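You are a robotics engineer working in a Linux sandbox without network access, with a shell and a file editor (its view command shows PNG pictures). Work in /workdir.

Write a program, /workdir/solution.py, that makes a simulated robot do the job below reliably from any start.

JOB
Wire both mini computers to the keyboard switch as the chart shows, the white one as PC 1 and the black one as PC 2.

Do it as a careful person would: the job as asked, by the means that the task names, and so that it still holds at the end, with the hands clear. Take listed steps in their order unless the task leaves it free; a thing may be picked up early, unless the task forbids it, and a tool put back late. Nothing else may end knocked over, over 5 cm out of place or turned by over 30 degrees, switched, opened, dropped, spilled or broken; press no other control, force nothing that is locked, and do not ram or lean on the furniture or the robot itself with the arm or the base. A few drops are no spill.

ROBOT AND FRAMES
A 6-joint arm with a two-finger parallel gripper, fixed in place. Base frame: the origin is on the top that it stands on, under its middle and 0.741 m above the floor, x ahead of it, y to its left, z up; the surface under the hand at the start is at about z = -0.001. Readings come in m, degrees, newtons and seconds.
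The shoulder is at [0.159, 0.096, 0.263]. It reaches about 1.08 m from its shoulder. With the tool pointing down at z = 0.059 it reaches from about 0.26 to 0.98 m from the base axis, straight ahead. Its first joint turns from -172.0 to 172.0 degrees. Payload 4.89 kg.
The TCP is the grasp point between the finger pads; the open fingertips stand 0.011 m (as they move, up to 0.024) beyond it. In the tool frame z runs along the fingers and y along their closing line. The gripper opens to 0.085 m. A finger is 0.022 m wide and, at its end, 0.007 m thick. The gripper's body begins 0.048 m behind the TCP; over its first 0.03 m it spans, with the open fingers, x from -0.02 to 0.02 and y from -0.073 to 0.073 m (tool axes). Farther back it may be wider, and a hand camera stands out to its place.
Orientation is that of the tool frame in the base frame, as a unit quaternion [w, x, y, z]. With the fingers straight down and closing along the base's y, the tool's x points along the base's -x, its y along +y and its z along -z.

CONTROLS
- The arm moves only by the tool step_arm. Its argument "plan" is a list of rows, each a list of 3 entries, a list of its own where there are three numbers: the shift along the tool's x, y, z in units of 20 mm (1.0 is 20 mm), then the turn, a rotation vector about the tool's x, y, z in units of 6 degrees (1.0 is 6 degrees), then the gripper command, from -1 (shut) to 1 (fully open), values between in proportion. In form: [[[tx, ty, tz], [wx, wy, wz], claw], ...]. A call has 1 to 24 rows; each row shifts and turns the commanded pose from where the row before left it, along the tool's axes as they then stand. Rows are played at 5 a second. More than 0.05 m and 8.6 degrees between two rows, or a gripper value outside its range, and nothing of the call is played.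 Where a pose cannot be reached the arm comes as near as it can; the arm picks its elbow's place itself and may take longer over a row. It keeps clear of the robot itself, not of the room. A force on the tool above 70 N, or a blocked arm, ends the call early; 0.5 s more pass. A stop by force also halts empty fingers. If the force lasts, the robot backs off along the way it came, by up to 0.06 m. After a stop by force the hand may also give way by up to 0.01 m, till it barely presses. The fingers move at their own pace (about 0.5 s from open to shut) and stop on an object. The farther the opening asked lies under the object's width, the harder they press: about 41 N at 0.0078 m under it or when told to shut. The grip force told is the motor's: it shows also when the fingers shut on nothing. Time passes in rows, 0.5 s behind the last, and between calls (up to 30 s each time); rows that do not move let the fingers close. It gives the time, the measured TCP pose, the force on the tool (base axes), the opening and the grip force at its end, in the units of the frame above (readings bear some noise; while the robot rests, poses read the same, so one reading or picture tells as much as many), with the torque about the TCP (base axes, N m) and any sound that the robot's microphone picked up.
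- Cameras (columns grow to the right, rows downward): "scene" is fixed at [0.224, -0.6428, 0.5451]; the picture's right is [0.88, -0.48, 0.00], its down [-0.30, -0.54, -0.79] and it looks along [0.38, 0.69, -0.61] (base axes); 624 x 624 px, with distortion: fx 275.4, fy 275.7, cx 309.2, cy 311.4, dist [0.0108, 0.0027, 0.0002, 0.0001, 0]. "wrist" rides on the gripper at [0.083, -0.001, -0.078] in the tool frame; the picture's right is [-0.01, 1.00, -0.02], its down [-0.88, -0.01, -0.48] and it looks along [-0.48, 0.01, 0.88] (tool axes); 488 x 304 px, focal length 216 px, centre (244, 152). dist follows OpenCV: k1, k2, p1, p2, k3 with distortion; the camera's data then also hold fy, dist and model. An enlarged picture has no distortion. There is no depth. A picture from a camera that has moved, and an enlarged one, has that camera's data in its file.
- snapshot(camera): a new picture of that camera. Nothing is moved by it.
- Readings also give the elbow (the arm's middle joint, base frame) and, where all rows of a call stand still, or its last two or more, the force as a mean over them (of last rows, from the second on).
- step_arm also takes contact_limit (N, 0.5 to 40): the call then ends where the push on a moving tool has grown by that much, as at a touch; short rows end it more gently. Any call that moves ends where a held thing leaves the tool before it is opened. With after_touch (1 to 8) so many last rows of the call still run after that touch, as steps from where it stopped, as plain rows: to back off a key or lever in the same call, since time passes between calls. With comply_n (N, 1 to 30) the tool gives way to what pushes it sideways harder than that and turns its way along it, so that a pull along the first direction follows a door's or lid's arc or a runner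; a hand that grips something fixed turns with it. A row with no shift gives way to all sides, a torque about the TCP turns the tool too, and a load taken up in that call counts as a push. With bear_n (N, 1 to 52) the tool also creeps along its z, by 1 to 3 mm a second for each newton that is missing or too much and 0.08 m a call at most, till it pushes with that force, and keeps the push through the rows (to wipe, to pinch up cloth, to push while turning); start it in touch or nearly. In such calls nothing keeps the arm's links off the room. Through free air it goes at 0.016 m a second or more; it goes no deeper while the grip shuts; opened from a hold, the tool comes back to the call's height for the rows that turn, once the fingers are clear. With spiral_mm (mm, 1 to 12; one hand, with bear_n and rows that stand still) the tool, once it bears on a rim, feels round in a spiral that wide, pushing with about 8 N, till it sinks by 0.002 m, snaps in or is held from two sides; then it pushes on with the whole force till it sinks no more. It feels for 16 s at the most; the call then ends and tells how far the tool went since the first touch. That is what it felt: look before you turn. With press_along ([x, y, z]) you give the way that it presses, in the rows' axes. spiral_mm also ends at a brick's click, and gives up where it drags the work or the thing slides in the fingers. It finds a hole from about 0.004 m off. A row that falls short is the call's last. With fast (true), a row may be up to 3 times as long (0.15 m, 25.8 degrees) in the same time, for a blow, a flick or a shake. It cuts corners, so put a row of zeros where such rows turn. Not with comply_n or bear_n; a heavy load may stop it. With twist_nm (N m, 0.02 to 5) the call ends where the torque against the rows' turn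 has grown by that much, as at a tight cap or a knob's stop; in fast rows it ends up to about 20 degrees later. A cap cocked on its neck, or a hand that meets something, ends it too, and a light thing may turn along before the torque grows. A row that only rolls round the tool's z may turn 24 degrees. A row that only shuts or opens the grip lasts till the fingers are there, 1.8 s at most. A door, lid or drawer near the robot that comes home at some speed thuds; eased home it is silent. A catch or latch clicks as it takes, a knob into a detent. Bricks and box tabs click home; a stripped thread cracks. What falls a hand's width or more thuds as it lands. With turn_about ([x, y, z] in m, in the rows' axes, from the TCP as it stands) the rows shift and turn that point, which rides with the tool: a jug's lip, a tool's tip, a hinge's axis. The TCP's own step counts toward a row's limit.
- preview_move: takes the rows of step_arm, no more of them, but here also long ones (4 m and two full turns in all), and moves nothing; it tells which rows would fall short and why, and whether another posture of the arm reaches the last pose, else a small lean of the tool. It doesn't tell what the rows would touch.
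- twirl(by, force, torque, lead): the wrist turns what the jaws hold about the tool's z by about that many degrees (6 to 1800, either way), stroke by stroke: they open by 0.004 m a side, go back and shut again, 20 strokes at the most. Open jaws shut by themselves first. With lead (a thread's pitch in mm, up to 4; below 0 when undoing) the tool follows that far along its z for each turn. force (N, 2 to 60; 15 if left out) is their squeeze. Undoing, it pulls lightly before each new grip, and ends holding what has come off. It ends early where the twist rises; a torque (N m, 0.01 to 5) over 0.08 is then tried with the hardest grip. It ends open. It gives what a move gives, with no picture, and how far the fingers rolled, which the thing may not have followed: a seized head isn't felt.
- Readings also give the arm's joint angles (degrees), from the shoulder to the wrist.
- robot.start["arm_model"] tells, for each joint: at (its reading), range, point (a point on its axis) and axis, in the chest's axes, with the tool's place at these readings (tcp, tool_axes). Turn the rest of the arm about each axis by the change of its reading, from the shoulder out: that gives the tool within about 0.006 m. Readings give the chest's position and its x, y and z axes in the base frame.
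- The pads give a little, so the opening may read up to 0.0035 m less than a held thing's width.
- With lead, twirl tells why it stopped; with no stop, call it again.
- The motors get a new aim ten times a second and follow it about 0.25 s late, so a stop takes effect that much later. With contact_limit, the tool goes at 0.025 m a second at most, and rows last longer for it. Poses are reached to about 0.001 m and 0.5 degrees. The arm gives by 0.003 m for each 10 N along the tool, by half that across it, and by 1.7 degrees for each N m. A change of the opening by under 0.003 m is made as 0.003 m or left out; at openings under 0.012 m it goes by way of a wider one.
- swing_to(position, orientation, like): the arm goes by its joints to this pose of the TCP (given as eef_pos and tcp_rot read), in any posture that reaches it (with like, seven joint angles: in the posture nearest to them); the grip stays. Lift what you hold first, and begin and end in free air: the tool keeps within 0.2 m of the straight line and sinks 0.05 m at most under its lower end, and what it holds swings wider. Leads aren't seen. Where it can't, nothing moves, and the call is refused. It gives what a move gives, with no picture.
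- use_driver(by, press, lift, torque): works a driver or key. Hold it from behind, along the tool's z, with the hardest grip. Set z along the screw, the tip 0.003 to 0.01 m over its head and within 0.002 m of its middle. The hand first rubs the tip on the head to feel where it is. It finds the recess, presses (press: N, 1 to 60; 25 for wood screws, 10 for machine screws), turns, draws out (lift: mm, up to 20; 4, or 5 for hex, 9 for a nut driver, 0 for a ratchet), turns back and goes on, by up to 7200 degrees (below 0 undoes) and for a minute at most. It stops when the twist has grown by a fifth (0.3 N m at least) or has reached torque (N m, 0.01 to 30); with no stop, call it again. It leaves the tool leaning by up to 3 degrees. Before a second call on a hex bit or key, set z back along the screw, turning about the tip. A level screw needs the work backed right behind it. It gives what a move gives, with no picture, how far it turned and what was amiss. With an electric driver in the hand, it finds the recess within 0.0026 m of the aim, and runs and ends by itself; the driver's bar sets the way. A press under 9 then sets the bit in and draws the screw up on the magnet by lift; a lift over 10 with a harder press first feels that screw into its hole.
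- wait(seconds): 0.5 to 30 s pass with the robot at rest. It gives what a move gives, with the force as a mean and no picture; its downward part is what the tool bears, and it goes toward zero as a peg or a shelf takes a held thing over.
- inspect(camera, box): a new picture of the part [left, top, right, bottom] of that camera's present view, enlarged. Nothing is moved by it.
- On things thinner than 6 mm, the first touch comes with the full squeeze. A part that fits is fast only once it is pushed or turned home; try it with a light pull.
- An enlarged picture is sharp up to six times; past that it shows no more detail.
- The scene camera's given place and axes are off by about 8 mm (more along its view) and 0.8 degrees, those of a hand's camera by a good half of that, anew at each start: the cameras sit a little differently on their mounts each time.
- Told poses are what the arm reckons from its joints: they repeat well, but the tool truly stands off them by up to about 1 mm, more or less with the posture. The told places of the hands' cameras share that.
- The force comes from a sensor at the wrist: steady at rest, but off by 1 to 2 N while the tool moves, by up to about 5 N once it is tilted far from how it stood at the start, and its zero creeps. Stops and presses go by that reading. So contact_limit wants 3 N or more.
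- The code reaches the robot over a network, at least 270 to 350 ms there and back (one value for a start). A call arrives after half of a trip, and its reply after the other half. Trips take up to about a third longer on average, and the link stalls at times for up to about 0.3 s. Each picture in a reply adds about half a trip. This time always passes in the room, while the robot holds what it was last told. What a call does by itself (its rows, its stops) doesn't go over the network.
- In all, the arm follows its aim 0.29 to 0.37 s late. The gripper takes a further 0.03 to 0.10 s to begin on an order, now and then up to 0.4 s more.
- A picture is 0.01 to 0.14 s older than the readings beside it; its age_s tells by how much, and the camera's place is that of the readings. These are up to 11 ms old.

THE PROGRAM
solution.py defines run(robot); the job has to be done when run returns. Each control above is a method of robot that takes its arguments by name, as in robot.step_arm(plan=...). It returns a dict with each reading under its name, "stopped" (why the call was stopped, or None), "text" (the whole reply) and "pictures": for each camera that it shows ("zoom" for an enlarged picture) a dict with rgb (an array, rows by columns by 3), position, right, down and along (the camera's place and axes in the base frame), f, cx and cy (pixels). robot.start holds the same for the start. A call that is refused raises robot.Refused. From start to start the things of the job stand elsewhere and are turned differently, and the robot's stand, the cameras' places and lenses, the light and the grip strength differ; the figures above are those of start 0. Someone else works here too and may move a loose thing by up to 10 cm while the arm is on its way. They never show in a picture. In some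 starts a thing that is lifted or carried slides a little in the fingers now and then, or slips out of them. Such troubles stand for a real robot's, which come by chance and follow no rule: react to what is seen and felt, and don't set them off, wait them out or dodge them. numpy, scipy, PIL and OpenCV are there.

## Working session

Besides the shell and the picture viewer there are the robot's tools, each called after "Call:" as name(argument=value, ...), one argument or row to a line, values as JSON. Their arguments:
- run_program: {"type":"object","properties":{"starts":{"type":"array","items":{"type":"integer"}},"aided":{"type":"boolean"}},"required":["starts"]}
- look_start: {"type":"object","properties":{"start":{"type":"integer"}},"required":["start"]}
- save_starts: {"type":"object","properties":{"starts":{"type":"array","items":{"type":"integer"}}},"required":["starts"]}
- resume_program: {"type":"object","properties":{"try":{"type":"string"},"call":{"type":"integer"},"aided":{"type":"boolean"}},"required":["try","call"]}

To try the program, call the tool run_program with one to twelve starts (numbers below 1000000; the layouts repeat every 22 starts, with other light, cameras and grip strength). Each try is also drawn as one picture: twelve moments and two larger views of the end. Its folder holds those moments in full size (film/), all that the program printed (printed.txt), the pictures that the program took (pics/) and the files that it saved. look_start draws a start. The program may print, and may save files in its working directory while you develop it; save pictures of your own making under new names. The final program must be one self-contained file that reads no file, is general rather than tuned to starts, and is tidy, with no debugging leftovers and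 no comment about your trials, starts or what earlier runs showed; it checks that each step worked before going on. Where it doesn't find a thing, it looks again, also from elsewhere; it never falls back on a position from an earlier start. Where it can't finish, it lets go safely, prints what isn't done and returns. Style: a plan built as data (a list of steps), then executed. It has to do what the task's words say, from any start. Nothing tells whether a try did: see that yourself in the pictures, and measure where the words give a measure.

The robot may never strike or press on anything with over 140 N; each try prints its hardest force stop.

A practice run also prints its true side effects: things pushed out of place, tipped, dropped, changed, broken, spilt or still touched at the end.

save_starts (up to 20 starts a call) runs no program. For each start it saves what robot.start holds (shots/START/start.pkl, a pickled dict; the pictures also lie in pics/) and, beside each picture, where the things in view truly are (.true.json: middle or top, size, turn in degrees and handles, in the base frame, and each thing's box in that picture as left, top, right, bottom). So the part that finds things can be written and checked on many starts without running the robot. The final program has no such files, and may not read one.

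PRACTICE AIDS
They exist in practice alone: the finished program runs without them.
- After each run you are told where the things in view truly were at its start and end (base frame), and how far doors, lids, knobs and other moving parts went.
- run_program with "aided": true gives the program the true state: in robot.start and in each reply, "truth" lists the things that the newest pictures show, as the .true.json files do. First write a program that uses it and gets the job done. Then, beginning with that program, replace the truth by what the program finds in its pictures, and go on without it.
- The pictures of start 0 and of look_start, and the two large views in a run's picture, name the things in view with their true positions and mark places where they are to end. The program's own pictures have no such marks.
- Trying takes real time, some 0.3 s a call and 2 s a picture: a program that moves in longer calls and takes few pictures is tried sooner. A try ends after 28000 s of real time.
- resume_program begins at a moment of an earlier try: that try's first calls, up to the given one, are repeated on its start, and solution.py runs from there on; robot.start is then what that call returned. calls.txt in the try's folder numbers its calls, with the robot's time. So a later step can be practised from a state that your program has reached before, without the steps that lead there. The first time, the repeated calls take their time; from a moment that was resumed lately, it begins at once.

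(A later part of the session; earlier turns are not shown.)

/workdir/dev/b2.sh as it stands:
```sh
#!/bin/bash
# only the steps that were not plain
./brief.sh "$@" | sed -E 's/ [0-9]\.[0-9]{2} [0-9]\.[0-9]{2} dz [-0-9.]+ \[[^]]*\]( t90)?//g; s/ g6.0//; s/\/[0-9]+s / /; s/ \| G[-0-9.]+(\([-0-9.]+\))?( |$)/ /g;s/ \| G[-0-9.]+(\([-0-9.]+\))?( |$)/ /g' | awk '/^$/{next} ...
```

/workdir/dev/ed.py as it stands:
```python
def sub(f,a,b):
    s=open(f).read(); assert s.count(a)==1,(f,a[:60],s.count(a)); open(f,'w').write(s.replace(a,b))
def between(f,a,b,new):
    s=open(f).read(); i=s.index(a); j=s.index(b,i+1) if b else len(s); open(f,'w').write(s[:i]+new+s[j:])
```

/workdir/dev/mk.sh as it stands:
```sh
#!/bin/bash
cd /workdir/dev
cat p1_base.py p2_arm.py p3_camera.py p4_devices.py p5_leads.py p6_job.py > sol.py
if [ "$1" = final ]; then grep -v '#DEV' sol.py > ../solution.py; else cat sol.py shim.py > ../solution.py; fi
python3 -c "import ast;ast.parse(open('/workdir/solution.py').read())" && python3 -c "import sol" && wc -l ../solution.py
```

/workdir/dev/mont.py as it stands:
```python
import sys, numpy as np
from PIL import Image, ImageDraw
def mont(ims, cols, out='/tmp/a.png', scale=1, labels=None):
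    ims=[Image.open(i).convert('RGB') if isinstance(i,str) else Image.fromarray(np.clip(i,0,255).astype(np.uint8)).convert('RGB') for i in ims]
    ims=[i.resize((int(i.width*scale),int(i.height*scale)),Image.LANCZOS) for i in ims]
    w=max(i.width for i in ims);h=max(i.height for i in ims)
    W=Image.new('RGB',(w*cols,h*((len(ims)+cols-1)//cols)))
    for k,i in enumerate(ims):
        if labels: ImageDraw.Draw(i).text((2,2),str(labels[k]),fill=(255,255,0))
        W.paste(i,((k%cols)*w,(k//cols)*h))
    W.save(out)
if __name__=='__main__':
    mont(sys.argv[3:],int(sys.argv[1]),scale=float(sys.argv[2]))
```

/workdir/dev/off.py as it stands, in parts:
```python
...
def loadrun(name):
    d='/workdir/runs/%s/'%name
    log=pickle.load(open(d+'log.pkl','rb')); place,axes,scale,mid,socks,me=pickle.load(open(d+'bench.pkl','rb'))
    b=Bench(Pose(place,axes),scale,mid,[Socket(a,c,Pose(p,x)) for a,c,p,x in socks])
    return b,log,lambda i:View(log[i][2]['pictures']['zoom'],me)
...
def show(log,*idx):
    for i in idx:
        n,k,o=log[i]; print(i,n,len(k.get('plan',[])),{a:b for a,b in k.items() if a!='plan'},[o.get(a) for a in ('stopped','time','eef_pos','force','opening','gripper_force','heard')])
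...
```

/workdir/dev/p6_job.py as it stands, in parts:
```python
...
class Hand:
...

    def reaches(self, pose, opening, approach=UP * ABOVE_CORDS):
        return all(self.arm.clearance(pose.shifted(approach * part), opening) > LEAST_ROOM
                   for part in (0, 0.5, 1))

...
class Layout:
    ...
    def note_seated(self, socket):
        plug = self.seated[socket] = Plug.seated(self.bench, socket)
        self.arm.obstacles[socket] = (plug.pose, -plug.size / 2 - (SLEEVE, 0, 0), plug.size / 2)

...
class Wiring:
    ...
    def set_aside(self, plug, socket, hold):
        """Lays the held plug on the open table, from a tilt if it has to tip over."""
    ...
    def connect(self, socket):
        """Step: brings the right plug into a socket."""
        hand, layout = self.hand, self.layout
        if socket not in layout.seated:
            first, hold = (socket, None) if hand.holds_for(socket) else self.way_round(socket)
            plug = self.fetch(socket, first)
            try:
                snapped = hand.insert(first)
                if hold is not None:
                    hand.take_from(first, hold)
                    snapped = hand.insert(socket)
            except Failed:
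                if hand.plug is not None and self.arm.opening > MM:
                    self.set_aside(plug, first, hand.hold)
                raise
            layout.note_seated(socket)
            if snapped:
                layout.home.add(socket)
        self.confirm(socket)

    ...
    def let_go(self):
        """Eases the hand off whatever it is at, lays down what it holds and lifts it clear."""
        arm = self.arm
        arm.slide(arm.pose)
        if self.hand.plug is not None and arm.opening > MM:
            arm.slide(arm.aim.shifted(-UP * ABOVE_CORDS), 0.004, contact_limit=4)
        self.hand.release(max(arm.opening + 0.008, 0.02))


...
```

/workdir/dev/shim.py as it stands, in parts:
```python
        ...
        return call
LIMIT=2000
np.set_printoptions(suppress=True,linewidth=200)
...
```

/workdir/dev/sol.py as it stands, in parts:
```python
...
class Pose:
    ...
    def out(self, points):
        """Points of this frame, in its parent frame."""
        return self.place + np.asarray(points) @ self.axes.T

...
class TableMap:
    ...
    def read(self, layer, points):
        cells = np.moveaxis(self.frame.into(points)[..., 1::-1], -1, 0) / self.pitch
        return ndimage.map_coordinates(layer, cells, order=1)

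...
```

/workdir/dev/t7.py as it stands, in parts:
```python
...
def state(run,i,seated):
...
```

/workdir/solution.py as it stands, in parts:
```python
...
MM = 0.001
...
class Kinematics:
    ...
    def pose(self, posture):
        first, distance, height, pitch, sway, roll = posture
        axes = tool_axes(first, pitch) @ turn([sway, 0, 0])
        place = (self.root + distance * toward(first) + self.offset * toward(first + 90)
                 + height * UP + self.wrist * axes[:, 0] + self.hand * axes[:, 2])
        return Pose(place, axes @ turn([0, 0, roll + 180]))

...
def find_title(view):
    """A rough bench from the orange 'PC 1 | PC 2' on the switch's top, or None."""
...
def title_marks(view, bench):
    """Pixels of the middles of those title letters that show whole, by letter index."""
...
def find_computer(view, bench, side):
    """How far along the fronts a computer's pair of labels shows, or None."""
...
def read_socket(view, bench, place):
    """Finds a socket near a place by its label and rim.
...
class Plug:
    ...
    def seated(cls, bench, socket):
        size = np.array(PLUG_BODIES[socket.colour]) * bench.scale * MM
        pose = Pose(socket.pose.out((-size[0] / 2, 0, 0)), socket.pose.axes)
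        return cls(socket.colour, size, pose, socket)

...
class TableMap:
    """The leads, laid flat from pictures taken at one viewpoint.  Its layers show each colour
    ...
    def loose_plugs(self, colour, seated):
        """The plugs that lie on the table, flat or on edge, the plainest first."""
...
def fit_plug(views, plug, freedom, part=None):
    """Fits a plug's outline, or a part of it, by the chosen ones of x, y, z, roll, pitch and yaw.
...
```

```bash
cd /workdir/dev; W=480 ./b2.sh 029_start{26,29,30,44,46,47,48,49,50,51,53}; grep -h title ../runs/029_*/out.txt | awk '{printf "%s ", $4}'
```

```text
# 029_start26
 <3 title 0.06> <5 title 0.53> <7 title 0.83>
L12/34* L36/34* 150 video PC 1: C156[-0.121 -0.169] -38 L12 g4.0 h0.90 h-0.38 P2.4/55@-0.2,-2.7 h0.32t99 G-3.3(-3.1) P-1.6/39* G0.4(0.8)
L36/24* L24/42* L12/24* 332 move_aside video black: C338[0.068 -0.05] 25 L12 h0.09 <346 aside [0.137 -0.076]>
L24/21* 394 video black: C400[0.141 -0.064] -6 L12 h0.28 h0.43 P-1.2/37*@-0.7,0.3 G0.3(-0.) | G0.3(0.8) | G1.(0.7) <458 END 8>

# 029_start29
 <3 title 0.85>
L12/10* L12/13* L12/13* L36/11* L12/11* L45/12* L12/15* 331 USB white: C337[-0.111 0.002] -2 <337 free up 0.051 [-0.112 -0.045 -0.154 -0.11]> C363[-0.158 -0.059] 19 L36 h0.49 h0.03 P0.9/11*@-0.3,0.7 G-1.(-1.7) | G0.1(0.1) | G0.5(0.5) <418 END 8>

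# 029_start30
 <3 title 0.83>
L12/12* L12/15* L12/20* L36/10* L12/30* L36/13* 294 move_aside USB PC 2: C300[0.194 -0.104] -9 L12 h-0.02 <308 aside [0.152 -0.076]>
318 video black: C324[0.104 -0.026] 18 L12 h0.49? h0.50 P-1.2/21*@-0.7,0.2 G0.3(-1.1)
356 USB PC 2: C362[0.151 -0.07] 0 L12 h0.63 h-0.55 P-1.0/18*@-0.7,0.3 G1.1(0.3) | G0.8(-0.) | G0.9(-0.4) <417 END 8>

# 029_start44
 <3 title 0.80>
65 video white: C71[-0.187 -0.076] -39 L28 h0.01 h0.20 P-0.9/11*@-0.3,-0.2 <100 heard: pop> h0.92 h0.14t91 P-0.3/7*@0.1,0.2 G-0.(-0.2)
127 video PC 2: C133[0.043 -0.025] -9 L12 h0.00? h1.05 <144 aside [0.015 -0.077]> <149 !! the plug slid in the fingers>
L12/12* L12/9* L12/11* L12/10* L12/9* 350 video PC 1: C356[-0.135 -0.168] -22 <356 free up 0 [-0.135 -0.168 -0.135 -0.168]> <364 aside [-0.073 -0.118]> C380[-0.073 -0.113] -15 t87 L12 h0.91t87 h0.05t91 P-0.8/10*@-0.3,-1. G0.1(-0.5)
412 USB white: C418[-0.134 -0.03] 13 L36 h0.48 h-0.11 P1.1/8*@-0.1,1. G0.1(-0.8) | G0.9(-0.) | G0.5(-0.6) <473 END 8>

# 029_start46
 <3 title 0.85>
L28/14* 102 video white: C108[-0.281 -0.16] -24 <108 free up 0.067 [-0.308 -0.219 -0.329 -0.267]> C134[-0.306 -0.206] -21 L40 h0.66 h-0.16 P-0.5/17*@-0.2,0.6 G0.3(0.)
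L36/13* L12/15* L12/9* L12/20* L12/11* 355 video black: C361[0.124 -0.008] 23 L28 h0.57 h0.33 P-0.8/14*@-0.4,0.7 G0.7(0.5) | G0.6(-0.1) | G-0.9(-1.6) <415 END 8>

# 029_start47
 <3 title 0.84>
L36/13* L36/13* L12/27* L12/16* L12/23* L12/19* L18/13* 330 USB black: C336[0.297 -0.008] -26 <336 free up 0.026 [0.286 -0.031 0.275 -0.055]> <345 aside [0.272 -0.102]> C361[0.279 -0.072] -29 L12 h0.73 h0.48 P-1.3/19*@-0.4,0.5 G0.5(-0.) | G-0.6(-0.6) | G0.1(-0.) <417 END 8>

# 029_start48
 <3 title 0.82>
L12/18* L36/14* L12/22* L36/13* 215 USB black: C221[0.302 -0.02] -30 <221 free up 0.026 [0.289 -0.042 0.275 -0.065]> <230 aside [0.288 -0.098]> C246[0.288 -0.069] -4 L12 h0.12 h0.19 P-0.8/18*@0.4,0.4 G0.3(0.)
L12/20* 316 move_aside video black: C322[0.066 -0.058] 25 L12 h0.37 <330 aside [0.137 -0.076]>
L18/19* 378 video black: C384[0.138 -0.068] -2 L12 h-0.09 h0.18 P-0.4/19*@-0.2,-0.1 G0.2(-0.7) | G0.7(0.1) | G0.6(0.) <439 END 8>

# 029_start49
 <3 title 0.33> <5 title 0.83>
L12/15* L12/12* L12/13* L12/11* L12/14* 257 video white: C263[-0.275 -0.081] -22 <263 free up 0.092 [-0.28 -0.167 -0.284 -0.223]> C289[-0.272 -0.133] -26 L50 h0.64 h0.09 P-0.8/15*@-0.7,0.2 G0.6(0.9)
321 move_aside video PC 1: C327[-0.195 -0.064] 16 L12 h0.28 <335 aside [-0.136 -0.076]>
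L40/12* 383 video PC 1: C389[-0.135 -0.065] -8 L12 h0.39 <397 !! the hand met something or lost its load>
406 video PC 1: C412[-0.121 -0.062] -20 L12 h0.26 h0.19 P0.2/11*@-0.3,0.2 G0.4(0.) | G-0.6(-1.3) | G0.9(0.2) <468 END 8>

# 029_start50
 <3 title 0.25> <5 title 0.81>
L50/10* L12/10* 145 video PC 2: C151[0.087 -0.07] -108 t76 <151 free up 0 [0.087 -0.07 0.087 -0.07]> touch1.7 <159 aside [0.016 -0.067]> C176[0.016 -0.069] -3 t84 L12 h0.69t85 h-0.26 P-0.0/11*@-0.5,0.6 G-0.1(-0.8)
L12/9* L36/11* L28/9* L12/11* 360 video black: C366[0.122 -0.089] -26 L12 h-0.45 h1.09t92 <377 aside [0.152 -0.077]> <382 !! the plug slid in the fingers>
391 video black: C397[0.153 -0.069] -3 L12 h-0.11 h0.13 P-0.3/15*@-0.2,-0.5 G0.2(-0.5) | G0.1(-0.5) | G-0.4(-1.3) <451 END 8>

# 029_start51
 <3 title 0.85>
L12/16* L12/9* L36/18* L12/14* L12/10* L45/15* L12/14* 327 USB white: C333[-0.11 0.002] -2 <333 free up 0.051 [-0.11 -0.048 -0.151 -0.112]> C359[-0.152 -0.055] 13 L36 h0.39 h-0.08 P-0.4/12*@-0.3,0.8 G0.4(0.2) | G0.2(-0.7) | G0.1(-0.8) <414 END 8>

# 029_start53
 <3 title 0.85>
L12/23* L12/18* L12/13* L18/14* L12/25* 254 video PC 1: C260[-0.23 -0.02] 41 <260 free up 0.027 [-0.211 -0.041 -0.193 -0.061]> <269 aside [-0.165 -0.104]> C285[-0.166 -0.07] 2 L12 h0.50 h-0.03 P-0.5/25*@-0.4,-0.8 G0.4(-0.6)
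L36/16* 354 USB white: C360[-0.112 -0.092] 14 L36 h-0.08 h0.28 P-0.5/19*@-0.2,-0.1 G0.4(-0.6) | G0.6(-1.) | G-0.5(-1.4) <415 END 8>
0.06 0.53 0.83 0.85 0.83 0.80 0.85 0.84 0.82 0.33 0.83 0.25 0.81 0.85 0.85 
```

View /workdir/runs/029_start50/film.png

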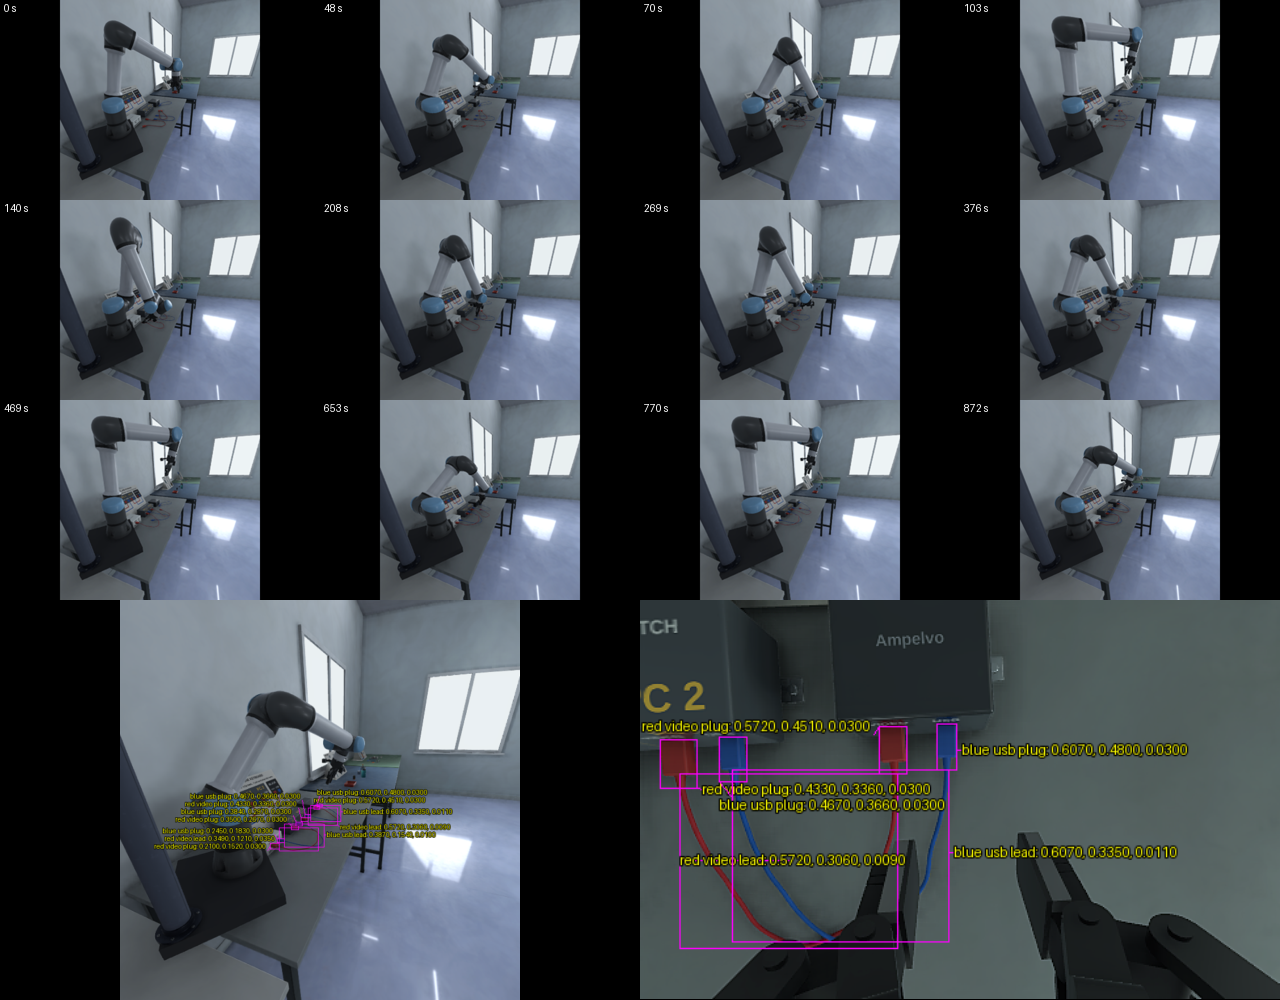

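```bash
cd /workdir/dev; python3 - <<'E'
from off import *
b,log,V=loadrun('029_start50')
ins=[i for i,(n,k,o) in enumerate(log) if n=='inspect']
import re
sv=sorted({int(x) for x in re.findall(r'\[(\d+) \d+\] survey',open('/workdir/runs/029_start50/out.txt').read())})
ims=[V(i-1).rgb for i in (sv[0],sv[1],sv[-4],sv[-3],sv[-1])]
b,log,V=loadrun('029_start49')
show(log,*range(392,400))
ims+=[V(i).rgb for i in range(382,398) if log[i][0]=='inspect'][::2]+[V(405).rgb]
mont(ims,3,scale=0.8)
E
```

```text
392 step_arm 22 {'contact_limit': 4} ["stopped in row 20: the force on the tool changed by as much as was asked; the commanded pose now lies on the row's line, as far along as the tool got", 754.9, [0.3277, 0.1827, 0.0215], [0.3, -0.9, 1.5], 0.0324, 0.2, None]
393 step_arm 1 {} [None, 756.1, [0.3278, 0.1823, 0.0222], [0.4, -0.9, 0.3], 0.0324, 0.2, None]
394 step_arm 1 {} [None, 757.5, [0.3278, 0.1823, 0.0223], [0.3, -0.7, 0.6], 0.0205, 37.6, None]
395 wait 0 {'seconds': 0.5} [None, 758.8, [0.3278, 0.1823, 0.0223], [0.2, -0.8, 0.6], 0.0205, 37.6, None]
396 inspect 0 {'camera': 'wrist', 'box': [194, 147, 342, 240]} [None, None, None, None, None, None, None]
397 step_arm 6 {'contact_limit': 8} ['stopped in row 4: the held thing left the tool; the commanded pose is now the measured one', 761.7, [0.3276, 0.1824, 0.0561], [-0.6, -1.2, -0.2], 0.0, 27.2, None]
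398 step_arm 1 {} [None, 762.9, [0.3275, 0.1825, 0.0563], [-0.5, -1.2, -0.3], 0.0, 26.9, None]
399 step_arm 1 {} [None, 764.3, [0.3275, 0.1824, 0.0563], [-0.3, -1.2, -0.3], 0.02, 0.0, None]
```

View /tmp/a.png

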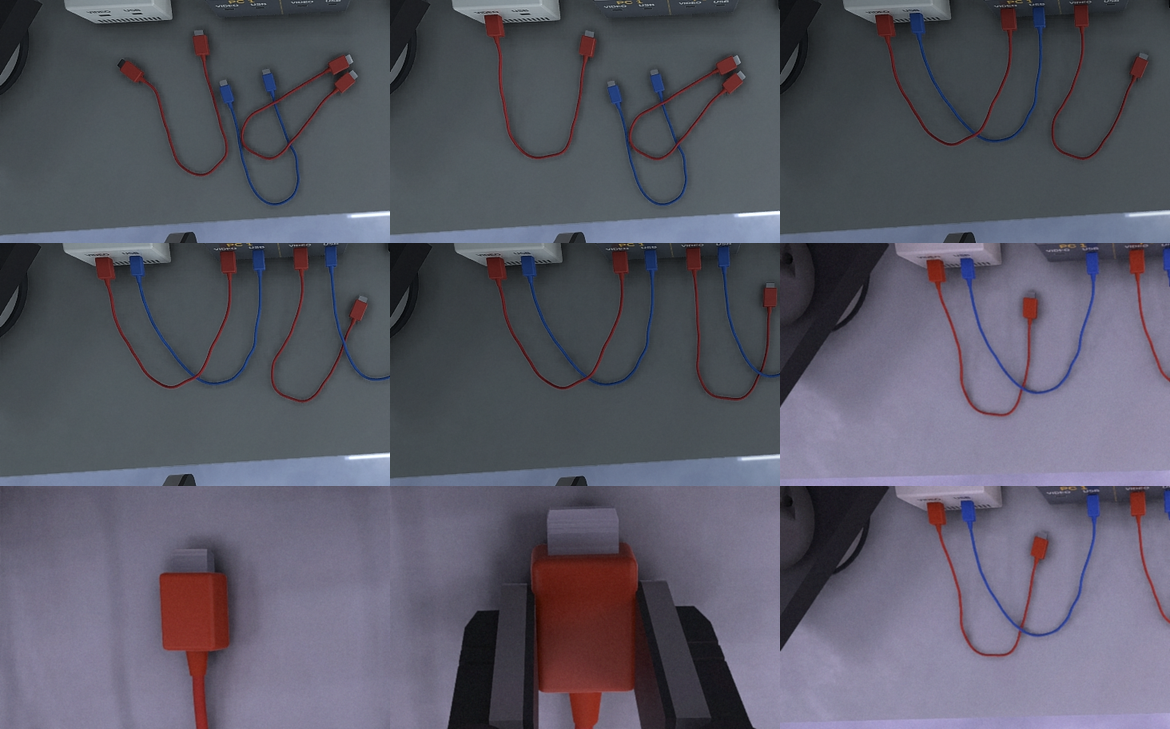

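```bash
cd /workdir/runs; python3 - <<'E'
import re,glob
for d in sorted(glob.glob('02[6-9]_start*/out.txt')):
    t=open(d).read(); g=re.findall(r'grip rise.* (\d+)N',t); s=''
    for l in re.findall(r'push (.*)',t):
        f=[float(x.split('/')[1].split(',')[0]) for x in l.split() if '*' not in x]
        s+=' %d%s'%(max(f+[0]),'' if '*' in l else '!')
    print(d[:-8],g[:1],s)
E
cat ../dev/e10.py
```

```text
026_start0 ['41']  9 6 9 9 10 16 15 7 10
026_start2 ['36']  10 13 10 9 11 10 12 8
026_start3 ['69']  19 18 19 18 27 20 15 19
026_start4 ['83']  11 18 11 17 17 30 12 17
026_start5 ['88']  11 13 19 17 11 30 19 12
026_start6 ['32']  24 18 18 15 21 16 15 16
026_start7 ['93']  14 26 39 11 21 54! 44 24 2! 55! 18
026_start9 ['67']  10 8 9 11 14 18 11 14
028_start22 ['38']  9 10 11 8 11 5 6 8 5
028_start24 ['95']  10 22 11 11 17 28 16 28
028_start25 ['34']  56! 35 15 26 15 24 17 27 20
028_start26 ['64']  30 37 32 55! 40 23 44 20
028_start27 ['58']  11 10 10 11 12 12 14 19
028_start28 ['43']  9 11 13 13 9 11 9 13
028_start29 [] 
028_start30 ['68']  15 18 13 10 25 15 21 14
028_start31 ['92']  12 9 9 9 12 11 9 9
029_start26 ['64']  38 38 55! 41 28 44 29 28 39
029_start29 ['66']  9 16 14 11 10 10 12 10
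029_start30 ['68']  15 17 20 10 31 16 15 16
029_start44 ['81']  11 7 16 9 11 10 10 12 8
029_start46 ['59']  12 18 10 13 9 15 10 16
029_start47 ['94']  11 15 34 16 27 24 11 20
029_start48 ['89']  19 17 23 10 16 15 17 16
029_start49 ['38']  14 11 12 9 16 16 16 12
029_start50 ['55']  10 11 10 9 11 10 10 16
029_start51 ['69']  19 13 21 17 10 17 19 16
029_start53 ['49']  25 17 11 13 28 22 17 22
def run(robot):
    np.set_printoptions(suppress=True)
    def P(o):
        w,x,y,z=o['tcp_rot']; return Pose(np.array(o['eef_pos']),Rotation.from_quat([x,y,z,w]).as_matrix())
    def T(o):
        t=min([t for t in o['truth'] if 'plug' in t['name']],key=lambda t:np.linalg.norm(t['centre']-P(o).place)); return np.array(t['centre']),t['tilt']
    o=robot.wait(seconds=0.5); p0=aim=P(o); ax=level_axes(p0.heading); f0=np.array(o['force']); t0=T(o)[0]
    def go(goals,rest=3):
        nonlocal aim,o
        rows=[[(a.into(b.place)/0.02).tolist(),(turn_between(a.axes,b.axes)/6).tolist(),-1] for a,b in zip([aim]+goals,goals)]
        o=robot.step_arm(plan=rows+[[[0,0,0],[0,0,0],-1]]*rest); aim=goals[-1]
    for name,W in (('c0',0),('c1.5',1.5),('c-1',-1),('none',None)):
        line=name; base=aim
        for i in range(17):
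            f=(np.array(o.get('mean force') or o['force'])-f0)@ax
            base=base.shifted(ax@(0.008 if i==0 else 0.002,f[1]*0.045*MM,f[2]*0.045*MM))
            rot=p0.axes@turn_between(p0.axes,P(o).axes)@ax
            if W is not None and rot[1]>W and i: base=Pose(base.place,turn(ax[:,1]*(W-rot[1]))@base.axes)
            go([Pose((aim.place+base.place)/2,base.axes),base])
            f=(np.array(o.get('mean force') or o['force'])-f0)@ax
            line+=' %.1f/%.0f(%.0f,%d)%s'%(10.5-((P(o).place-p0.place)@ax)[0]*1000,-f[0],10.5-((T(o)[0]-t0)@ax)[0]*1000,T(o)[1],o.get('heard') or '')
            if o.get('heard') or -f[0]>56: break
        line+=' out'
        for i in range(14):
            go([aim.shifted(ax@(-0.003,0,0))]); f=(np.array(o.get('mean force') or o['force'])-f0)@ax; line+=' %.0f'%f[0]
            if o.get('heard') or ((aim.place-p0.place)@ax)[0]<0: break
        print(line)
        go([Pose(aim.place+(p0.place-aim.place)*k/4,p0.axes) for k in (1,2,3,4)]); aim=P(o); go([p0])
```

```bash
cd /workdir/dev; python3 - <<'E'
from ed import *
sub('p6_job.py','''                if hand.plug is not None and self.arm.opening > MM:
                    self.set_aside(plug, first, hand.hold)
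                raise
''','''                if hand.is_holding():
                    self.set_aside(plug, first, hand.hold)
                else:
                    # A lost plug may have stayed in either socket; the next survey looks.
                    layout.note_seated(first)
                    layout.note_seated(socket)
                raise
''')
sub('p6_job.py',"        if self.hand.plug is not None and arm.opening > MM:","        if self.hand.is_holding():")
sub('p6_job.py',"    def reaches(self, pose, opening, approach","    def is_holding(self):\n        return self.plug is not None and self.arm.opening > MM\n\n    def reaches(self, pose, opening, approach")
E
./mk.sh; sed -i 's/^LIMIT=2000/LIMIT=1900/' ../solution.py; python3 - <<'E'
from t7 import *
b,log,V,arm,w=state('028_start26',551,(0,1,2,3,4,7))
v=V(551); v.rgb[:]=100
m=TableMap(b,[v],((0,-0.1,0),(0.12,0.02,0)),MM); print(m.loose_plugs('red',w.layout.seated.values()))
p=w.layout.loose[0]; print(fit_plug([v],p,(0,1,5))[1], fit_plug([v],p,(0,),beside_sleeve)[1], fit_plug([v,v],p,range(6))[1])
print(find_title(v), title_marks(v,b), find_computer(v,b,1), read_socket(v,b,b.sockets[6].pose.place))
E
```

```text
1894 ../solution.py
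[]
0.0 0.0 0.0
None {} None None
```

Call:
run_program(
  starts=[10,11,12,13,14,15,16,17,18,19,20,21],
)

```text
start 10: the program ran to its end; ended at 855 s after 459 calls; force stops 0; side effects: none; picture: runs/030_start10/film.png
truly, at the start (base frame, m): red video lead middle [0.265, -0.28, -0.003]; red video plug middle [0.207, -0.138, 0.0], turned 12.0 degrees; red video plug middle [0.383, -0.208, 0.0], turned -37.0 degrees; blue usb lead middle [0.506, -0.202, -0.003]; blue usb plug middle [0.422, -0.11, -0.001], turned 25.0 degrees; blue usb plug middle [0.488, -0.079, -0.001], turned 25.0 degrees; red video lead middle [0.585, -0.213, -0.001]; red video plug middle [0.546, -0.108, 0.001], turned -31.0 degrees; red video plug middle [0.632, -0.087, 0.0], turned 4.0 degrees; blue usb lead middle [0.727, -0.179, -0.003]; blue usb plug middle [0.73, -0.109, -0.001], turned -50.0 degrees; blue usb plug middle [0.783, -0.044, -0.001], turned -32.0 degrees; wiring chart middle [0.572, 0.206, 0.122], turned 8.0 degrees
truly, at the end (base frame, m): red video lead middle [0.353, -0.17, 0.015]; red video plug middle [0.258, -0.064, 0.033], turned 4.0 degrees; red video plug middle [0.44, -0.054, 0.035], turned 3.0 degrees; blue usb lead middle [0.403, -0.167, 0.014]; blue usb plug middle [0.305, -0.06, 0.033], turned 4.0 degrees; blue usb plug middle [0.484, -0.05, 0.033], turned 3.0 degrees; red video lead middle [0.645, -0.153, 0.013]; red video plug middle [0.547, -0.047, 0.033], turned 3.0 degrees; red video plug middle [0.727, -0.036, 0.034], turned 3.0 degrees; blue usb lead middle [0.696, -0.148, 0.014]; blue usb plug middle [0.592, -0.043, 0.033], turned 4.0 degrees; blue usb plug middle [0.774, -0.033, 0.033], turned 3.0 degrees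; wiring chart middle [0.572, 0.206, 0.122], turned 8.0 degrees
the video socket of the white computer: something lay under a finger
Done: all eight plugs are home.
real 804 cpu 62

start 11: the program ran to its end; ended at 870 s after 440 calls; force stops 0; side effects: none; picture: runs/030_start11/film.png
truly, at the start (base frame, m): red video lead middle [0.36, 0.063, 0.002]; red video plug middle [0.263, 0.151, 0.005], turned 43.0 degrees; red video plug middle [0.324, 0.168, 0.005], turned 40.0 degrees; blue usb lead middle [0.453, 0.128, 0.001]; blue usb plug middle [0.351, 0.173, 0.004], turned 48.0 degrees; blue usb plug middle [0.378, 0.24, 0.004], turned 41.0 degrees; red video lead middle [0.547, 0.241, 0.002]; red video plug middle [0.432, 0.268, 0.005], turned 64.0 degrees; red video plug middle [0.45, 0.317, 0.005], turned 59.0 degrees; blue usb lead middle [0.725, 0.232, 0.001]; blue usb plug middle [0.651, 0.309, 0.004], turned -2.0 degrees
truly, at the end (base frame, m): red video lead middle [0.339, 0.115, 0.017]; red video plug middle [0.2, 0.143, 0.038], turned 41.0 degrees; red video plug middle [0.339, 0.262, 0.038], turned 41.0 degrees; blue usb lead middle [0.38, 0.15, 0.018]; blue usb plug middle [0.236, 0.173, 0.038], turned 42.0 degrees; blue usb plug middle [0.372, 0.292, 0.038], turned 41.0 degrees; red video lead middle [0.561, 0.306, 0.018]; red video plug middle [0.42, 0.332, 0.038], turned 41.0 degrees; red video plug middle [0.556, 0.45, 0.038], turned 41.0 degrees; blue usb lead middle [0.604, 0.346, 0.017]; blue usb plug middle [0.453, 0.361, 0.038], turned 41.0 degrees; blue usb plug middle [0.591, 0.48, 0.037], turned 40.0 degrees; wiring chart middle [0.264, 0.52, 0.14], turned 43.0 degrees
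Done: all eight plugs are home.
real 794 cpu 54

start 12: the program ran to its end; ended at 1615 s after 856 calls; force stops 0; side effects: none; picture: runs/030_start12/film.png
truly, at the start (base frame, m): red video lead middle [0.363, 0.229, 0.0]; red video plug middle [0.206, 0.201, 0.003], turned 99.0 degrees; red video plug middle [0.301, 0.309, 0.003], turned 94.0 degrees; blue usb lead middle [0.322, 0.403, 0.0]; blue usb plug middle [0.223, 0.35, 0.002], turned 89.0 degrees; blue usb plug middle [0.19, 0.41, 0.002], turned 105.0 degrees; red video lead middle [0.393, 0.508, 0.001]; red video plug middle [0.313, 0.405, 0.004], turned 130.0 degrees; red video plug middle [0.258, 0.517, 0.003], turned 112.0 degrees; blue usb lead middle [0.378, 0.764, 0.0]; blue usb plug middle [0.295, 0.709, 0.002], turned 94.0 degrees; blue usb plug middle [0.256, 0.711, 0.002], turned 125.0 degrees; wiring chart middle [-0.067, 0.434, 0.128], turned 83.0 degrees
truly, at the end (base frame, m): red video lead middle [0.285, 0.291, 0.015]; red video plug middle [0.169, 0.214, 0.037], turned 87.0 degrees; red video plug middle [0.179, 0.395, 0.036], turned 86.0 degrees; blue usb lead middle [0.287, 0.344, 0.018]; blue usb plug middle [0.17, 0.262, 0.037], turned 87.0 degrees; blue usb plug middle [0.18, 0.441, 0.037], turned 87.0 degrees; red video lead middle [0.301, 0.582, 0.017]; red video plug middle [0.185, 0.505, 0.037], turned 89.0 degrees; red video plug middle [0.194, 0.683, 0.037], turned 87.0 degrees; blue usb lead middle [0.303, 0.636, 0.017]; blue usb plug middle [0.186, 0.55, 0.037], turned 87.0 degrees; blue usb plug middle [0.195, 0.731, 0.037], turned 87.0 degrees
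the USB socket of PC 2: the plug slid in the fingers
the USB socket of the black computer: the plug slid in the fingers
the USB socket of the black computer: the plug slid in the fingers
the USB socket of PC 1: the plug slid in the fingers
the USB socket of PC 1: the plug slid in the fingers
the USB socket of PC 2: the plug slid in the fingers
the USB socket of PC 1: the plug slid in the fingers
the USB socket of PC 2: the plug slid in the fingers
the USB socket of PC 1: the plug slid in the fingers
the USB socket of PC 2: the plug slid in the fingers
the USB socket of PC 1: the plug slid in the fingers
the USB socket of PC 1: the plug slid in the fingers
the USB socket of PC 1: the socket is empty
the USB socket of PC 1: the plug slid in the fingers
Done: all eight plugs are home.
real 1449 cpu 102

start 13: the program ran to its end; ended at 809 s after 422 calls; force stops 0; side effects: none; picture: runs/030_start13/film.png
truly, at the start (base frame, m): red video lead middle [0.341, 0.2, -0.001]; red video plug middle [0.205, 0.181, 0.002], turned 92.0 degrees; red video plug middle [0.244, 0.246, 0.002], turned 93.0 degrees; blue usb lead middle [0.353, 0.276, 0.001]; blue usb plug middle [0.219, 0.29, 0.002], turned 77.0 degrees; blue usb plug middle [0.284, 0.379, 0.002], turned 45.0 degrees; red video lead middle [0.371, 0.433, -0.001]; red video plug middle [0.266, 0.431, 0.002], turned 103.0 degrees; red video plug middle [0.245, 0.454, 0.002], turned 86.0 degrees; blue usb lead middle [0.308, 0.541, -0.001]; blue usb plug middle [0.21, 0.602, 0.002], turned 6.0 degrees; blue usb plug middle [0.269, 0.666, 0.002], turned 44.0 degrees
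truly, at the end (base frame, m): red video lead middle [0.284, 0.267, 0.017]; red video plug middle [0.166, 0.185, 0.036], turned 86.0 degrees; red video plug middle [0.178, 0.366, 0.036], turned 86.0 degrees; blue usb lead middle [0.286, 0.318, 0.016]; blue usb plug middle [0.168, 0.232, 0.036], turned 86.0 degrees; blue usb plug middle [0.18, 0.412, 0.036], turned 86.0 degrees; red video lead middle [0.303, 0.557, 0.016]; red video plug middle [0.186, 0.475, 0.036], turned 86.0 degrees; red video plug middle [0.197, 0.654, 0.036], turned 86.0 degrees; blue usb lead middle [0.305, 0.61, 0.016]; blue usb plug middle [0.188, 0.52, 0.036], turned 86.0 degrees; blue usb plug middle [0.199, 0.701, 0.036], turned 86.0 degrees; wiring chart middle [-0.069, 0.46, 0.135], turned 86.0 degrees
Done: all eight plugs are home.
real 780 cpu 54

start 14: the program ran to its end; ended at 728 s after 388 calls; force stops 0; side effects: none; picture: runs/030_start14/film.png
truly, at the start (base frame, m): red video lead middle [0.251, 0.246, -0.002]; red video plug middle [0.168, 0.18, 0.001], turned 132.0 degrees; red video plug middle [0.128, 0.213, 0.001], turned 125.0 degrees; blue usb lead middle [0.296, 0.39, -0.001]; blue usb plug middle [0.219, 0.352, 0.0], turned 66.0 degrees; blue usb plug middle [0.15, 0.415, 0.0], turned 78.0 degrees; red video lead middle [0.24, 0.448, -0.002]; red video plug middle [0.12, 0.479, 0.001], turned 59.0 degrees; red video plug middle [0.158, 0.54, 0.001], turned 59.0 degrees; blue usb lead middle [0.359, 0.581, -0.003]; blue usb plug middle [0.254, 0.578, 0.0], turned 59.0 degrees; blue usb plug middle [0.246, 0.669, 0.0], turned 67.0 degrees; wiring chart middle [-0.172, 0.453, 0.134], turned 95.0 degrees
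truly, at the end (base frame, m): red video lead middle [0.201, 0.327, 0.014]; red video plug middle [0.097, 0.233, 0.034], turned 95.0 degrees; red video plug middle [0.084, 0.415, 0.034], turned 94.0 degrees; blue usb lead middle [0.197, 0.38, 0.014]; blue usb plug middle [0.093, 0.279, 0.034], turned 94.0 degrees; blue usb plug middle [0.079, 0.46, 0.034], turned 94.0 degrees; red video lead middle [0.18, 0.622, 0.016]; red video plug middle [0.075, 0.522, 0.034], turned 95.0 degrees; red video plug middle [0.061, 0.701, 0.034], turned 94.0 degrees; blue usb lead middle [0.176, 0.665, 0.014]; blue usb plug middle [0.072, 0.566, 0.034], turned 95.0 degrees; blue usb plug middle [0.056, 0.748, 0.034], turned 94.0 degrees; wiring chart middle [-0.172, 0.453, 0.134], turned 95.0 degrees
Done: all eight plugs are home.
real 676 cpu 46

start 15: the program ran to its end; ended at 787 s after 420 calls; force stops 0; side effects: none; picture: runs/030_start15/film.png
truly, at the start (base frame, m): red video lead middle [0.473, 0.169, -0.007]; red video plug middle [0.355, 0.227, -0.004], turned 43.0 degrees; red video plug middle [0.411, 0.249, -0.004], turned 46.0 degrees; blue usb lead middle [0.357, 0.367, -0.007]; blue usb plug middle [0.236, 0.293, -0.005], turned 98.0 degrees; blue usb plug middle [0.247, 0.448, -0.005], turned 69.0 degrees; red video lead middle [0.451, 0.518, -0.007]; red video plug middle [0.318, 0.504, -0.004], turned 77.0 degrees; red video plug middle [0.373, 0.534, -0.004], turned 145.0 degrees; blue usb lead middle [0.413, 0.651, -0.007]; blue usb plug middle [0.296, 0.665, -0.005], turned 54.0 degrees; blue usb plug middle [0.313, 0.728, -0.005], turned 70.0 degrees; wiring chart middle [-0.012, 0.421, 0.123], turned 88.0 degrees
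truly, at the end (base frame, m): red video lead middle [0.321, 0.299, 0.009]; red video plug middle [0.205, 0.205, 0.028], turned 86.0 degrees; red video plug middle [0.218, 0.388, 0.028], turned 86.0 degrees; blue usb lead middle [0.325, 0.339, 0.009]; blue usb plug middle [0.207, 0.251, 0.028], turned 86.0 degrees; blue usb plug middle [0.22, 0.432, 0.028], turned 86.0 degrees; red video lead middle [0.34, 0.568, 0.008]; red video plug middle [0.225, 0.492, 0.028], turned 86.0 degrees; red video plug middle [0.236, 0.674, 0.028], turned 86.0 degrees; blue usb lead middle [0.344, 0.623, 0.01]; blue usb plug middle [0.226, 0.536, 0.028], turned 86.0 degrees; blue usb plug middle [0.238, 0.719, 0.028], turned 86.0 degrees
Done: all eight plugs are home.
real 737 cpu 47

start 16: the program ran to its end; ended at 880 s after 460 calls; force stops 0; side effects: none; picture: runs/030_start16/film.png
truly, at the start (base frame, m): red video lead middle [0.274, 0.154, -0.003]; red video plug middle [0.154, 0.213, 0.001], turned 77.0 degrees; red video plug middle [0.216, 0.238, 0.001], turned 51.0 degrees; blue usb lead middle [0.255, 0.31, -0.003]; blue usb plug middle [0.113, 0.326, 0.0], turned 65.0 degrees; blue usb plug middle [0.174, 0.342, 0.0], turned 92.0 degrees; red video lead middle [0.253, 0.634, -0.003]; red video plug middle [0.223, 0.556, 0.001], turned 96.0 degrees; red video plug middle [0.105, 0.593, 0.001], turned 95.0 degrees; blue usb lead middle [0.284, 0.65, 0.0]; blue usb plug middle [0.148, 0.67, 0.0], turned 79.0 degrees; blue usb plug middle [0.211, 0.718, 0.0], turned 36.0 degrees
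truly, at the end (base frame, m): red video lead middle [0.232, 0.324, 0.013]; red video plug middle [0.127, 0.23, 0.033], turned 94.0 degrees; red video plug middle [0.116, 0.413, 0.033], turned 93.0 degrees; blue usb lead middle [0.227, 0.382, 0.014]; blue usb plug middle [0.124, 0.275, 0.033], turned 94.0 degrees; blue usb plug middle [0.113, 0.456, 0.033], turned 94.0 degrees; red video lead middle [0.214, 0.615, 0.012]; red video plug middle [0.11, 0.517, 0.033], turned 94.0 degrees; red video plug middle [0.098, 0.699, 0.032], turned 94.0 degrees; blue usb lead middle [0.209, 0.668, 0.014]; blue usb plug middle [0.106, 0.56, 0.033], turned 94.0 degrees; blue usb plug middle [0.094, 0.744, 0.033], turned 93.0 degrees; wiring chart middle [-0.125, 0.575, 0.13], turned 95.0 degrees
the USB socket of the white computer: the socket is empty
Done: all eight plugs are home.
real 861 cpu 49

start 17: the program ran to its end; ended at 789 s after 422 calls; force stops 0; side effects: none; picture: runs/030_start17/film.png
truly, at the start (base frame, m): red video lead middle [0.276, 0.161, 0.002]; red video plug middle [0.126, 0.14, 0.005], turned 92.0 degrees; red video plug middle [0.204, 0.202, 0.005], turned 113.0 degrees; blue usb lead middle [0.293, 0.361, 0.002]; blue usb plug middle [0.164, 0.309, 0.004], turned 91.0 degrees; blue usb plug middle [0.187, 0.408, 0.004], turned 103.0 degrees; red video lead middle [0.316, 0.604, 0.002]; red video plug middle [0.225, 0.515, 0.005], turned 139.0 degrees; red video plug middle [0.193, 0.61, 0.005], turned 112.0 degrees; blue usb lead middle [0.284, 0.682, 0.002]; blue usb plug middle [0.164, 0.64, 0.004], turned 114.0 degrees; blue usb plug middle [0.173, 0.685, 0.004], turned 97.0 degrees
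truly, at the end (base frame, m): red video lead middle [0.269, 0.31, 0.019]; red video plug middle [0.157, 0.22, 0.038], turned 90.0 degrees; red video plug middle [0.158, 0.403, 0.038], turned 90.0 degrees; blue usb lead middle [0.269, 0.355, 0.018]; blue usb plug middle [0.156, 0.266, 0.038], turned 90.0 degrees; blue usb plug middle [0.158, 0.447, 0.038], turned 90.0 degrees; red video lead middle [0.271, 0.593, 0.018]; red video plug middle [0.159, 0.509, 0.038], turned 90.0 degrees; red video plug middle [0.16, 0.69, 0.038], turned 90.0 degrees; blue usb lead middle [0.271, 0.642, 0.018]; blue usb plug middle [0.158, 0.553, 0.038], turned 90.0 degrees; blue usb plug middle [0.161, 0.735, 0.038], turned 87.0 degrees
Done: all eight plugs are home.
real 737 cpu 52

start 18: the program ran to its end; ended at 895 s after 474 calls; force stops 0; side effects: none; picture: runs/030_start18/film.png
truly, at the start (base frame, m): red video lead middle [0.21, 0.134, -0.001]; red video plug middle [0.137, 0.221, 0.003], turned 16.0 degrees; red video plug middle [0.178, 0.252, 0.003], turned 7.0 degrees; blue usb lead middle [0.325, 0.37, 0.0]; blue usb plug middle [0.211, 0.386, 0.002], turned 61.0 degrees; blue usb plug middle [0.236, 0.462, 0.002], turned 28.0 degrees; red video lead middle [0.264, 0.518, -0.001]; red video plug middle [0.124, 0.507, 0.003], turned 83.0 degrees; red video plug middle [0.176, 0.583, 0.003], turned 87.0 degrees; blue usb lead middle [0.234, 0.807, -0.001]; blue usb plug middle [0.184, 0.671, 0.002], turned 153.0 degrees; blue usb plug middle [0.158, 0.751, 0.002], turned 160.0 degrees; wiring chart middle [-0.13, 0.537, 0.133], turned 92.0 degrees
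truly, at the end (base frame, m): red video lead middle [0.229, 0.339, 0.015]; red video plug middle [0.125, 0.235, 0.034], turned 94.0 degrees; red video plug middle [0.114, 0.42, 0.034], turned 93.0 degrees; blue usb lead middle [0.223, 0.389, 0.015]; blue usb plug middle [0.121, 0.28, 0.034], turned 94.0 degrees; blue usb plug middle [0.109, 0.462, 0.034], turned 94.0 degrees; red video lead middle [0.211, 0.618, 0.015]; red video plug middle [0.106, 0.522, 0.034], turned 94.0 degrees; red video plug middle [0.094, 0.705, 0.034], turned 94.0 degrees; blue usb lead middle [0.207, 0.665, 0.016]; blue usb plug middle [0.102, 0.565, 0.034], turned 94.0 degrees; blue usb plug middle [0.09, 0.749, 0.034], turned 93.0 degrees; wiring chart middle [-0.13, 0.537, 0.133], turned 92.0 degrees
the video socket of PC 1: the plug slid in the fingers
Done: all eight plugs are home.
real 841 cpu 53

start 19: the program ran to its end; ended at 701 s after 393 calls; force stops 0; side effects: none; picture: runs/030_start19/film.png
truly, at the start (base frame, m): red video lead middle [0.434, 0.064, -0.004]; red video plug middle [0.336, 0.135, 0.0], turned 28.0 degrees; red video plug middle [0.369, 0.16, 0.0], turned 57.0 degrees; blue usb lead middle [0.576, 0.145, -0.004]; blue usb plug middle [0.46, 0.183, -0.001], turned 69.0 degrees; blue usb plug middle [0.53, 0.274, -0.001], turned 30.0 degrees; red video lead middle [0.577, 0.348, -0.004]; red video plug middle [0.434, 0.346, 0.0], turned 79.0 degrees; red video plug middle [0.492, 0.383, 0.0], turned 104.0 degrees; blue usb lead middle [0.764, 0.48, -0.004]; blue usb plug middle [0.642, 0.474, -0.001], turned 75.0 degrees; blue usb plug middle [0.653, 0.52, -0.001], turned 96.0 degrees; wiring chart middle [0.185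, 0.427, 0.122], turned 46.0 degrees
truly, at the end (base frame, m): red video lead middle [0.377, 0.138, 0.013]; red video plug middle [0.231, 0.14, 0.033], turned 49.0 degrees; red video plug middle [0.349, 0.277, 0.034], turned 49.0 degrees; blue usb lead middle [0.402, 0.168, 0.015]; blue usb plug middle [0.261, 0.177, 0.034], turned 49.0 degrees; blue usb plug middle [0.378, 0.313, 0.034], turned 49.0 degrees; red video lead middle [0.564, 0.356, 0.013]; red video plug middle [0.42, 0.36, 0.034], turned 49.0 degrees; red video plug middle [0.537, 0.496, 0.034], turned 49.0 degrees; blue usb lead middle [0.592, 0.389, 0.014]; blue usb plug middle [0.45, 0.396, 0.033], turned 50.0 degrees; blue usb plug middle [0.568, 0.533, 0.034], turned 49.0 degrees
Done: all eight plugs are home.
real 630 cpu 45

start 20: the program ran to its end; ended at 824 s after 444 calls; force stops 0; side effects: none; picture: runs/030_start20/film.png
truly, at the start (base frame, m): red video lead middle [0.329, 0.245, -0.007]; red video plug middle [0.219, 0.254, -0.004], turned 82.0 degrees; red video plug middle [0.211, 0.279, -0.004], turned 82.0 degrees; blue usb lead middle [0.287, 0.435, -0.007]; blue usb plug middle [0.26, 0.328, -0.005], turned 129.0 degrees; blue usb plug middle [0.139, 0.394, -0.005], turned 112.0 degrees; red video lead middle [0.296, 0.611, -0.006]; red video plug middle [0.169, 0.544, -0.004], turned 111.0 degrees; red video plug middle [0.193, 0.651, -0.004], turned 100.0 degrees; blue usb lead middle [0.212, 0.659, -0.007]; blue usb plug middle [0.102, 0.661, -0.005], turned 65.0 degrees; blue usb plug middle [0.094, 0.706, -0.005], turned 77.0 degrees; wiring chart middle [-0.144, 0.571, 0.119], turned 96.0 degrees
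truly, at the end (base frame, m): red video lead middle [0.22, 0.331, 0.009]; red video plug middle [0.115, 0.232, 0.028], turned 94.0 degrees; red video plug middle [0.102, 0.415, 0.028], turned 94.0 degrees; blue usb lead middle [0.216, 0.378, 0.009]; blue usb plug middle [0.111, 0.278, 0.028], turned 94.0 degrees; blue usb plug middle [0.098, 0.459, 0.028], turned 94.0 degrees; red video lead middle [0.199, 0.617, 0.009]; red video plug middle [0.094, 0.52, 0.028], turned 94.0 degrees; red video plug middle [0.081, 0.701, 0.027], turned 94.0 degrees; blue usb lead middle [0.194, 0.662, 0.009]; blue usb plug middle [0.09, 0.563, 0.028], turned 94.0 degrees; blue usb plug middle [0.076, 0.746, 0.028], turned 94.0 degrees; wiring chart middle [-0.144, 0.571, 0.119], turned 96.0 degrees
Done: all eight plugs are home.
real 803 cpu 51

start 21: the program ran to its end; ended at 1902 s after 886 calls; force stops 10, the hardest at 86 N; side effects: none; picture: runs/030_start21/film.png
truly, at the start (base frame, m): red video lead middle [0.207, -0.328, -0.003]; red video plug middle [0.197, -0.249, 0.0], turned -56.0 degrees; red video plug middle [0.255, -0.195, 0.0], turned -18.0 degrees; blue usb lead middle [0.436, -0.272, 0.002]; blue usb plug middle [0.321, -0.18, -0.001], turned 46.0 degrees; blue usb plug middle [0.421, -0.196, 0.002], turned 36.0 degrees; red video lead middle [0.509, -0.277, -0.002]; red video plug middle [0.472, -0.16, 0.001], turned 1.0 degrees; red video plug middle [0.544, -0.159, 0.0], turned 0.0 degrees; blue usb lead middle [0.591, -0.291, -0.001]; blue usb plug middle [0.646, -0.196, -0.001], turned -62.0 degrees; blue usb plug middle [0.71, -0.231, -0.001], turned -51.0 degrees
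truly, at the end (base frame, m): red video lead middle [0.354, -0.237, 0.004]; red video plug middle [0.217, -0.245, 0.0], turned 41.0 degrees; red video plug middle [0.365, -0.07, 0.032], turned 0.0 degrees; blue usb lead middle [0.332, -0.17, 0.012]; blue usb plug middle [0.226, -0.069, 0.032], turned 0.0 degrees; blue usb plug middle [0.408, -0.069, 0.032], turned 0.0 degrees; red video lead middle [0.557, -0.179, 0.012]; red video plug middle [0.469, -0.069, 0.032], turned 0.0 degrees; red video plug middle [0.651, -0.067, 0.032], turned 0.0 degrees; blue usb lead middle [0.606, -0.178, 0.014]; blue usb plug middle [0.512, -0.068, 0.032], turned 0.0 degrees; blue usb plug middle [0.696, -0.066, 0.032], turned 0.0 degrees; wiring chart middle [0.389, 0.154, 0.119], turned -7.0 degrees
the video socket of the white computer: the plug did not go in
the video socket of the white computer: the plug did not go in
the video socket of the white computer: the hand met something or lost its load
the video socket of the white computer: the plug did not go in
the video socket of the white computer: the plug did not go in
the video socket of the white computer: the plug slid in the fingers
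the video socket of the white computer: the socket is empty
dev limit
real 1859 cpu 99
```

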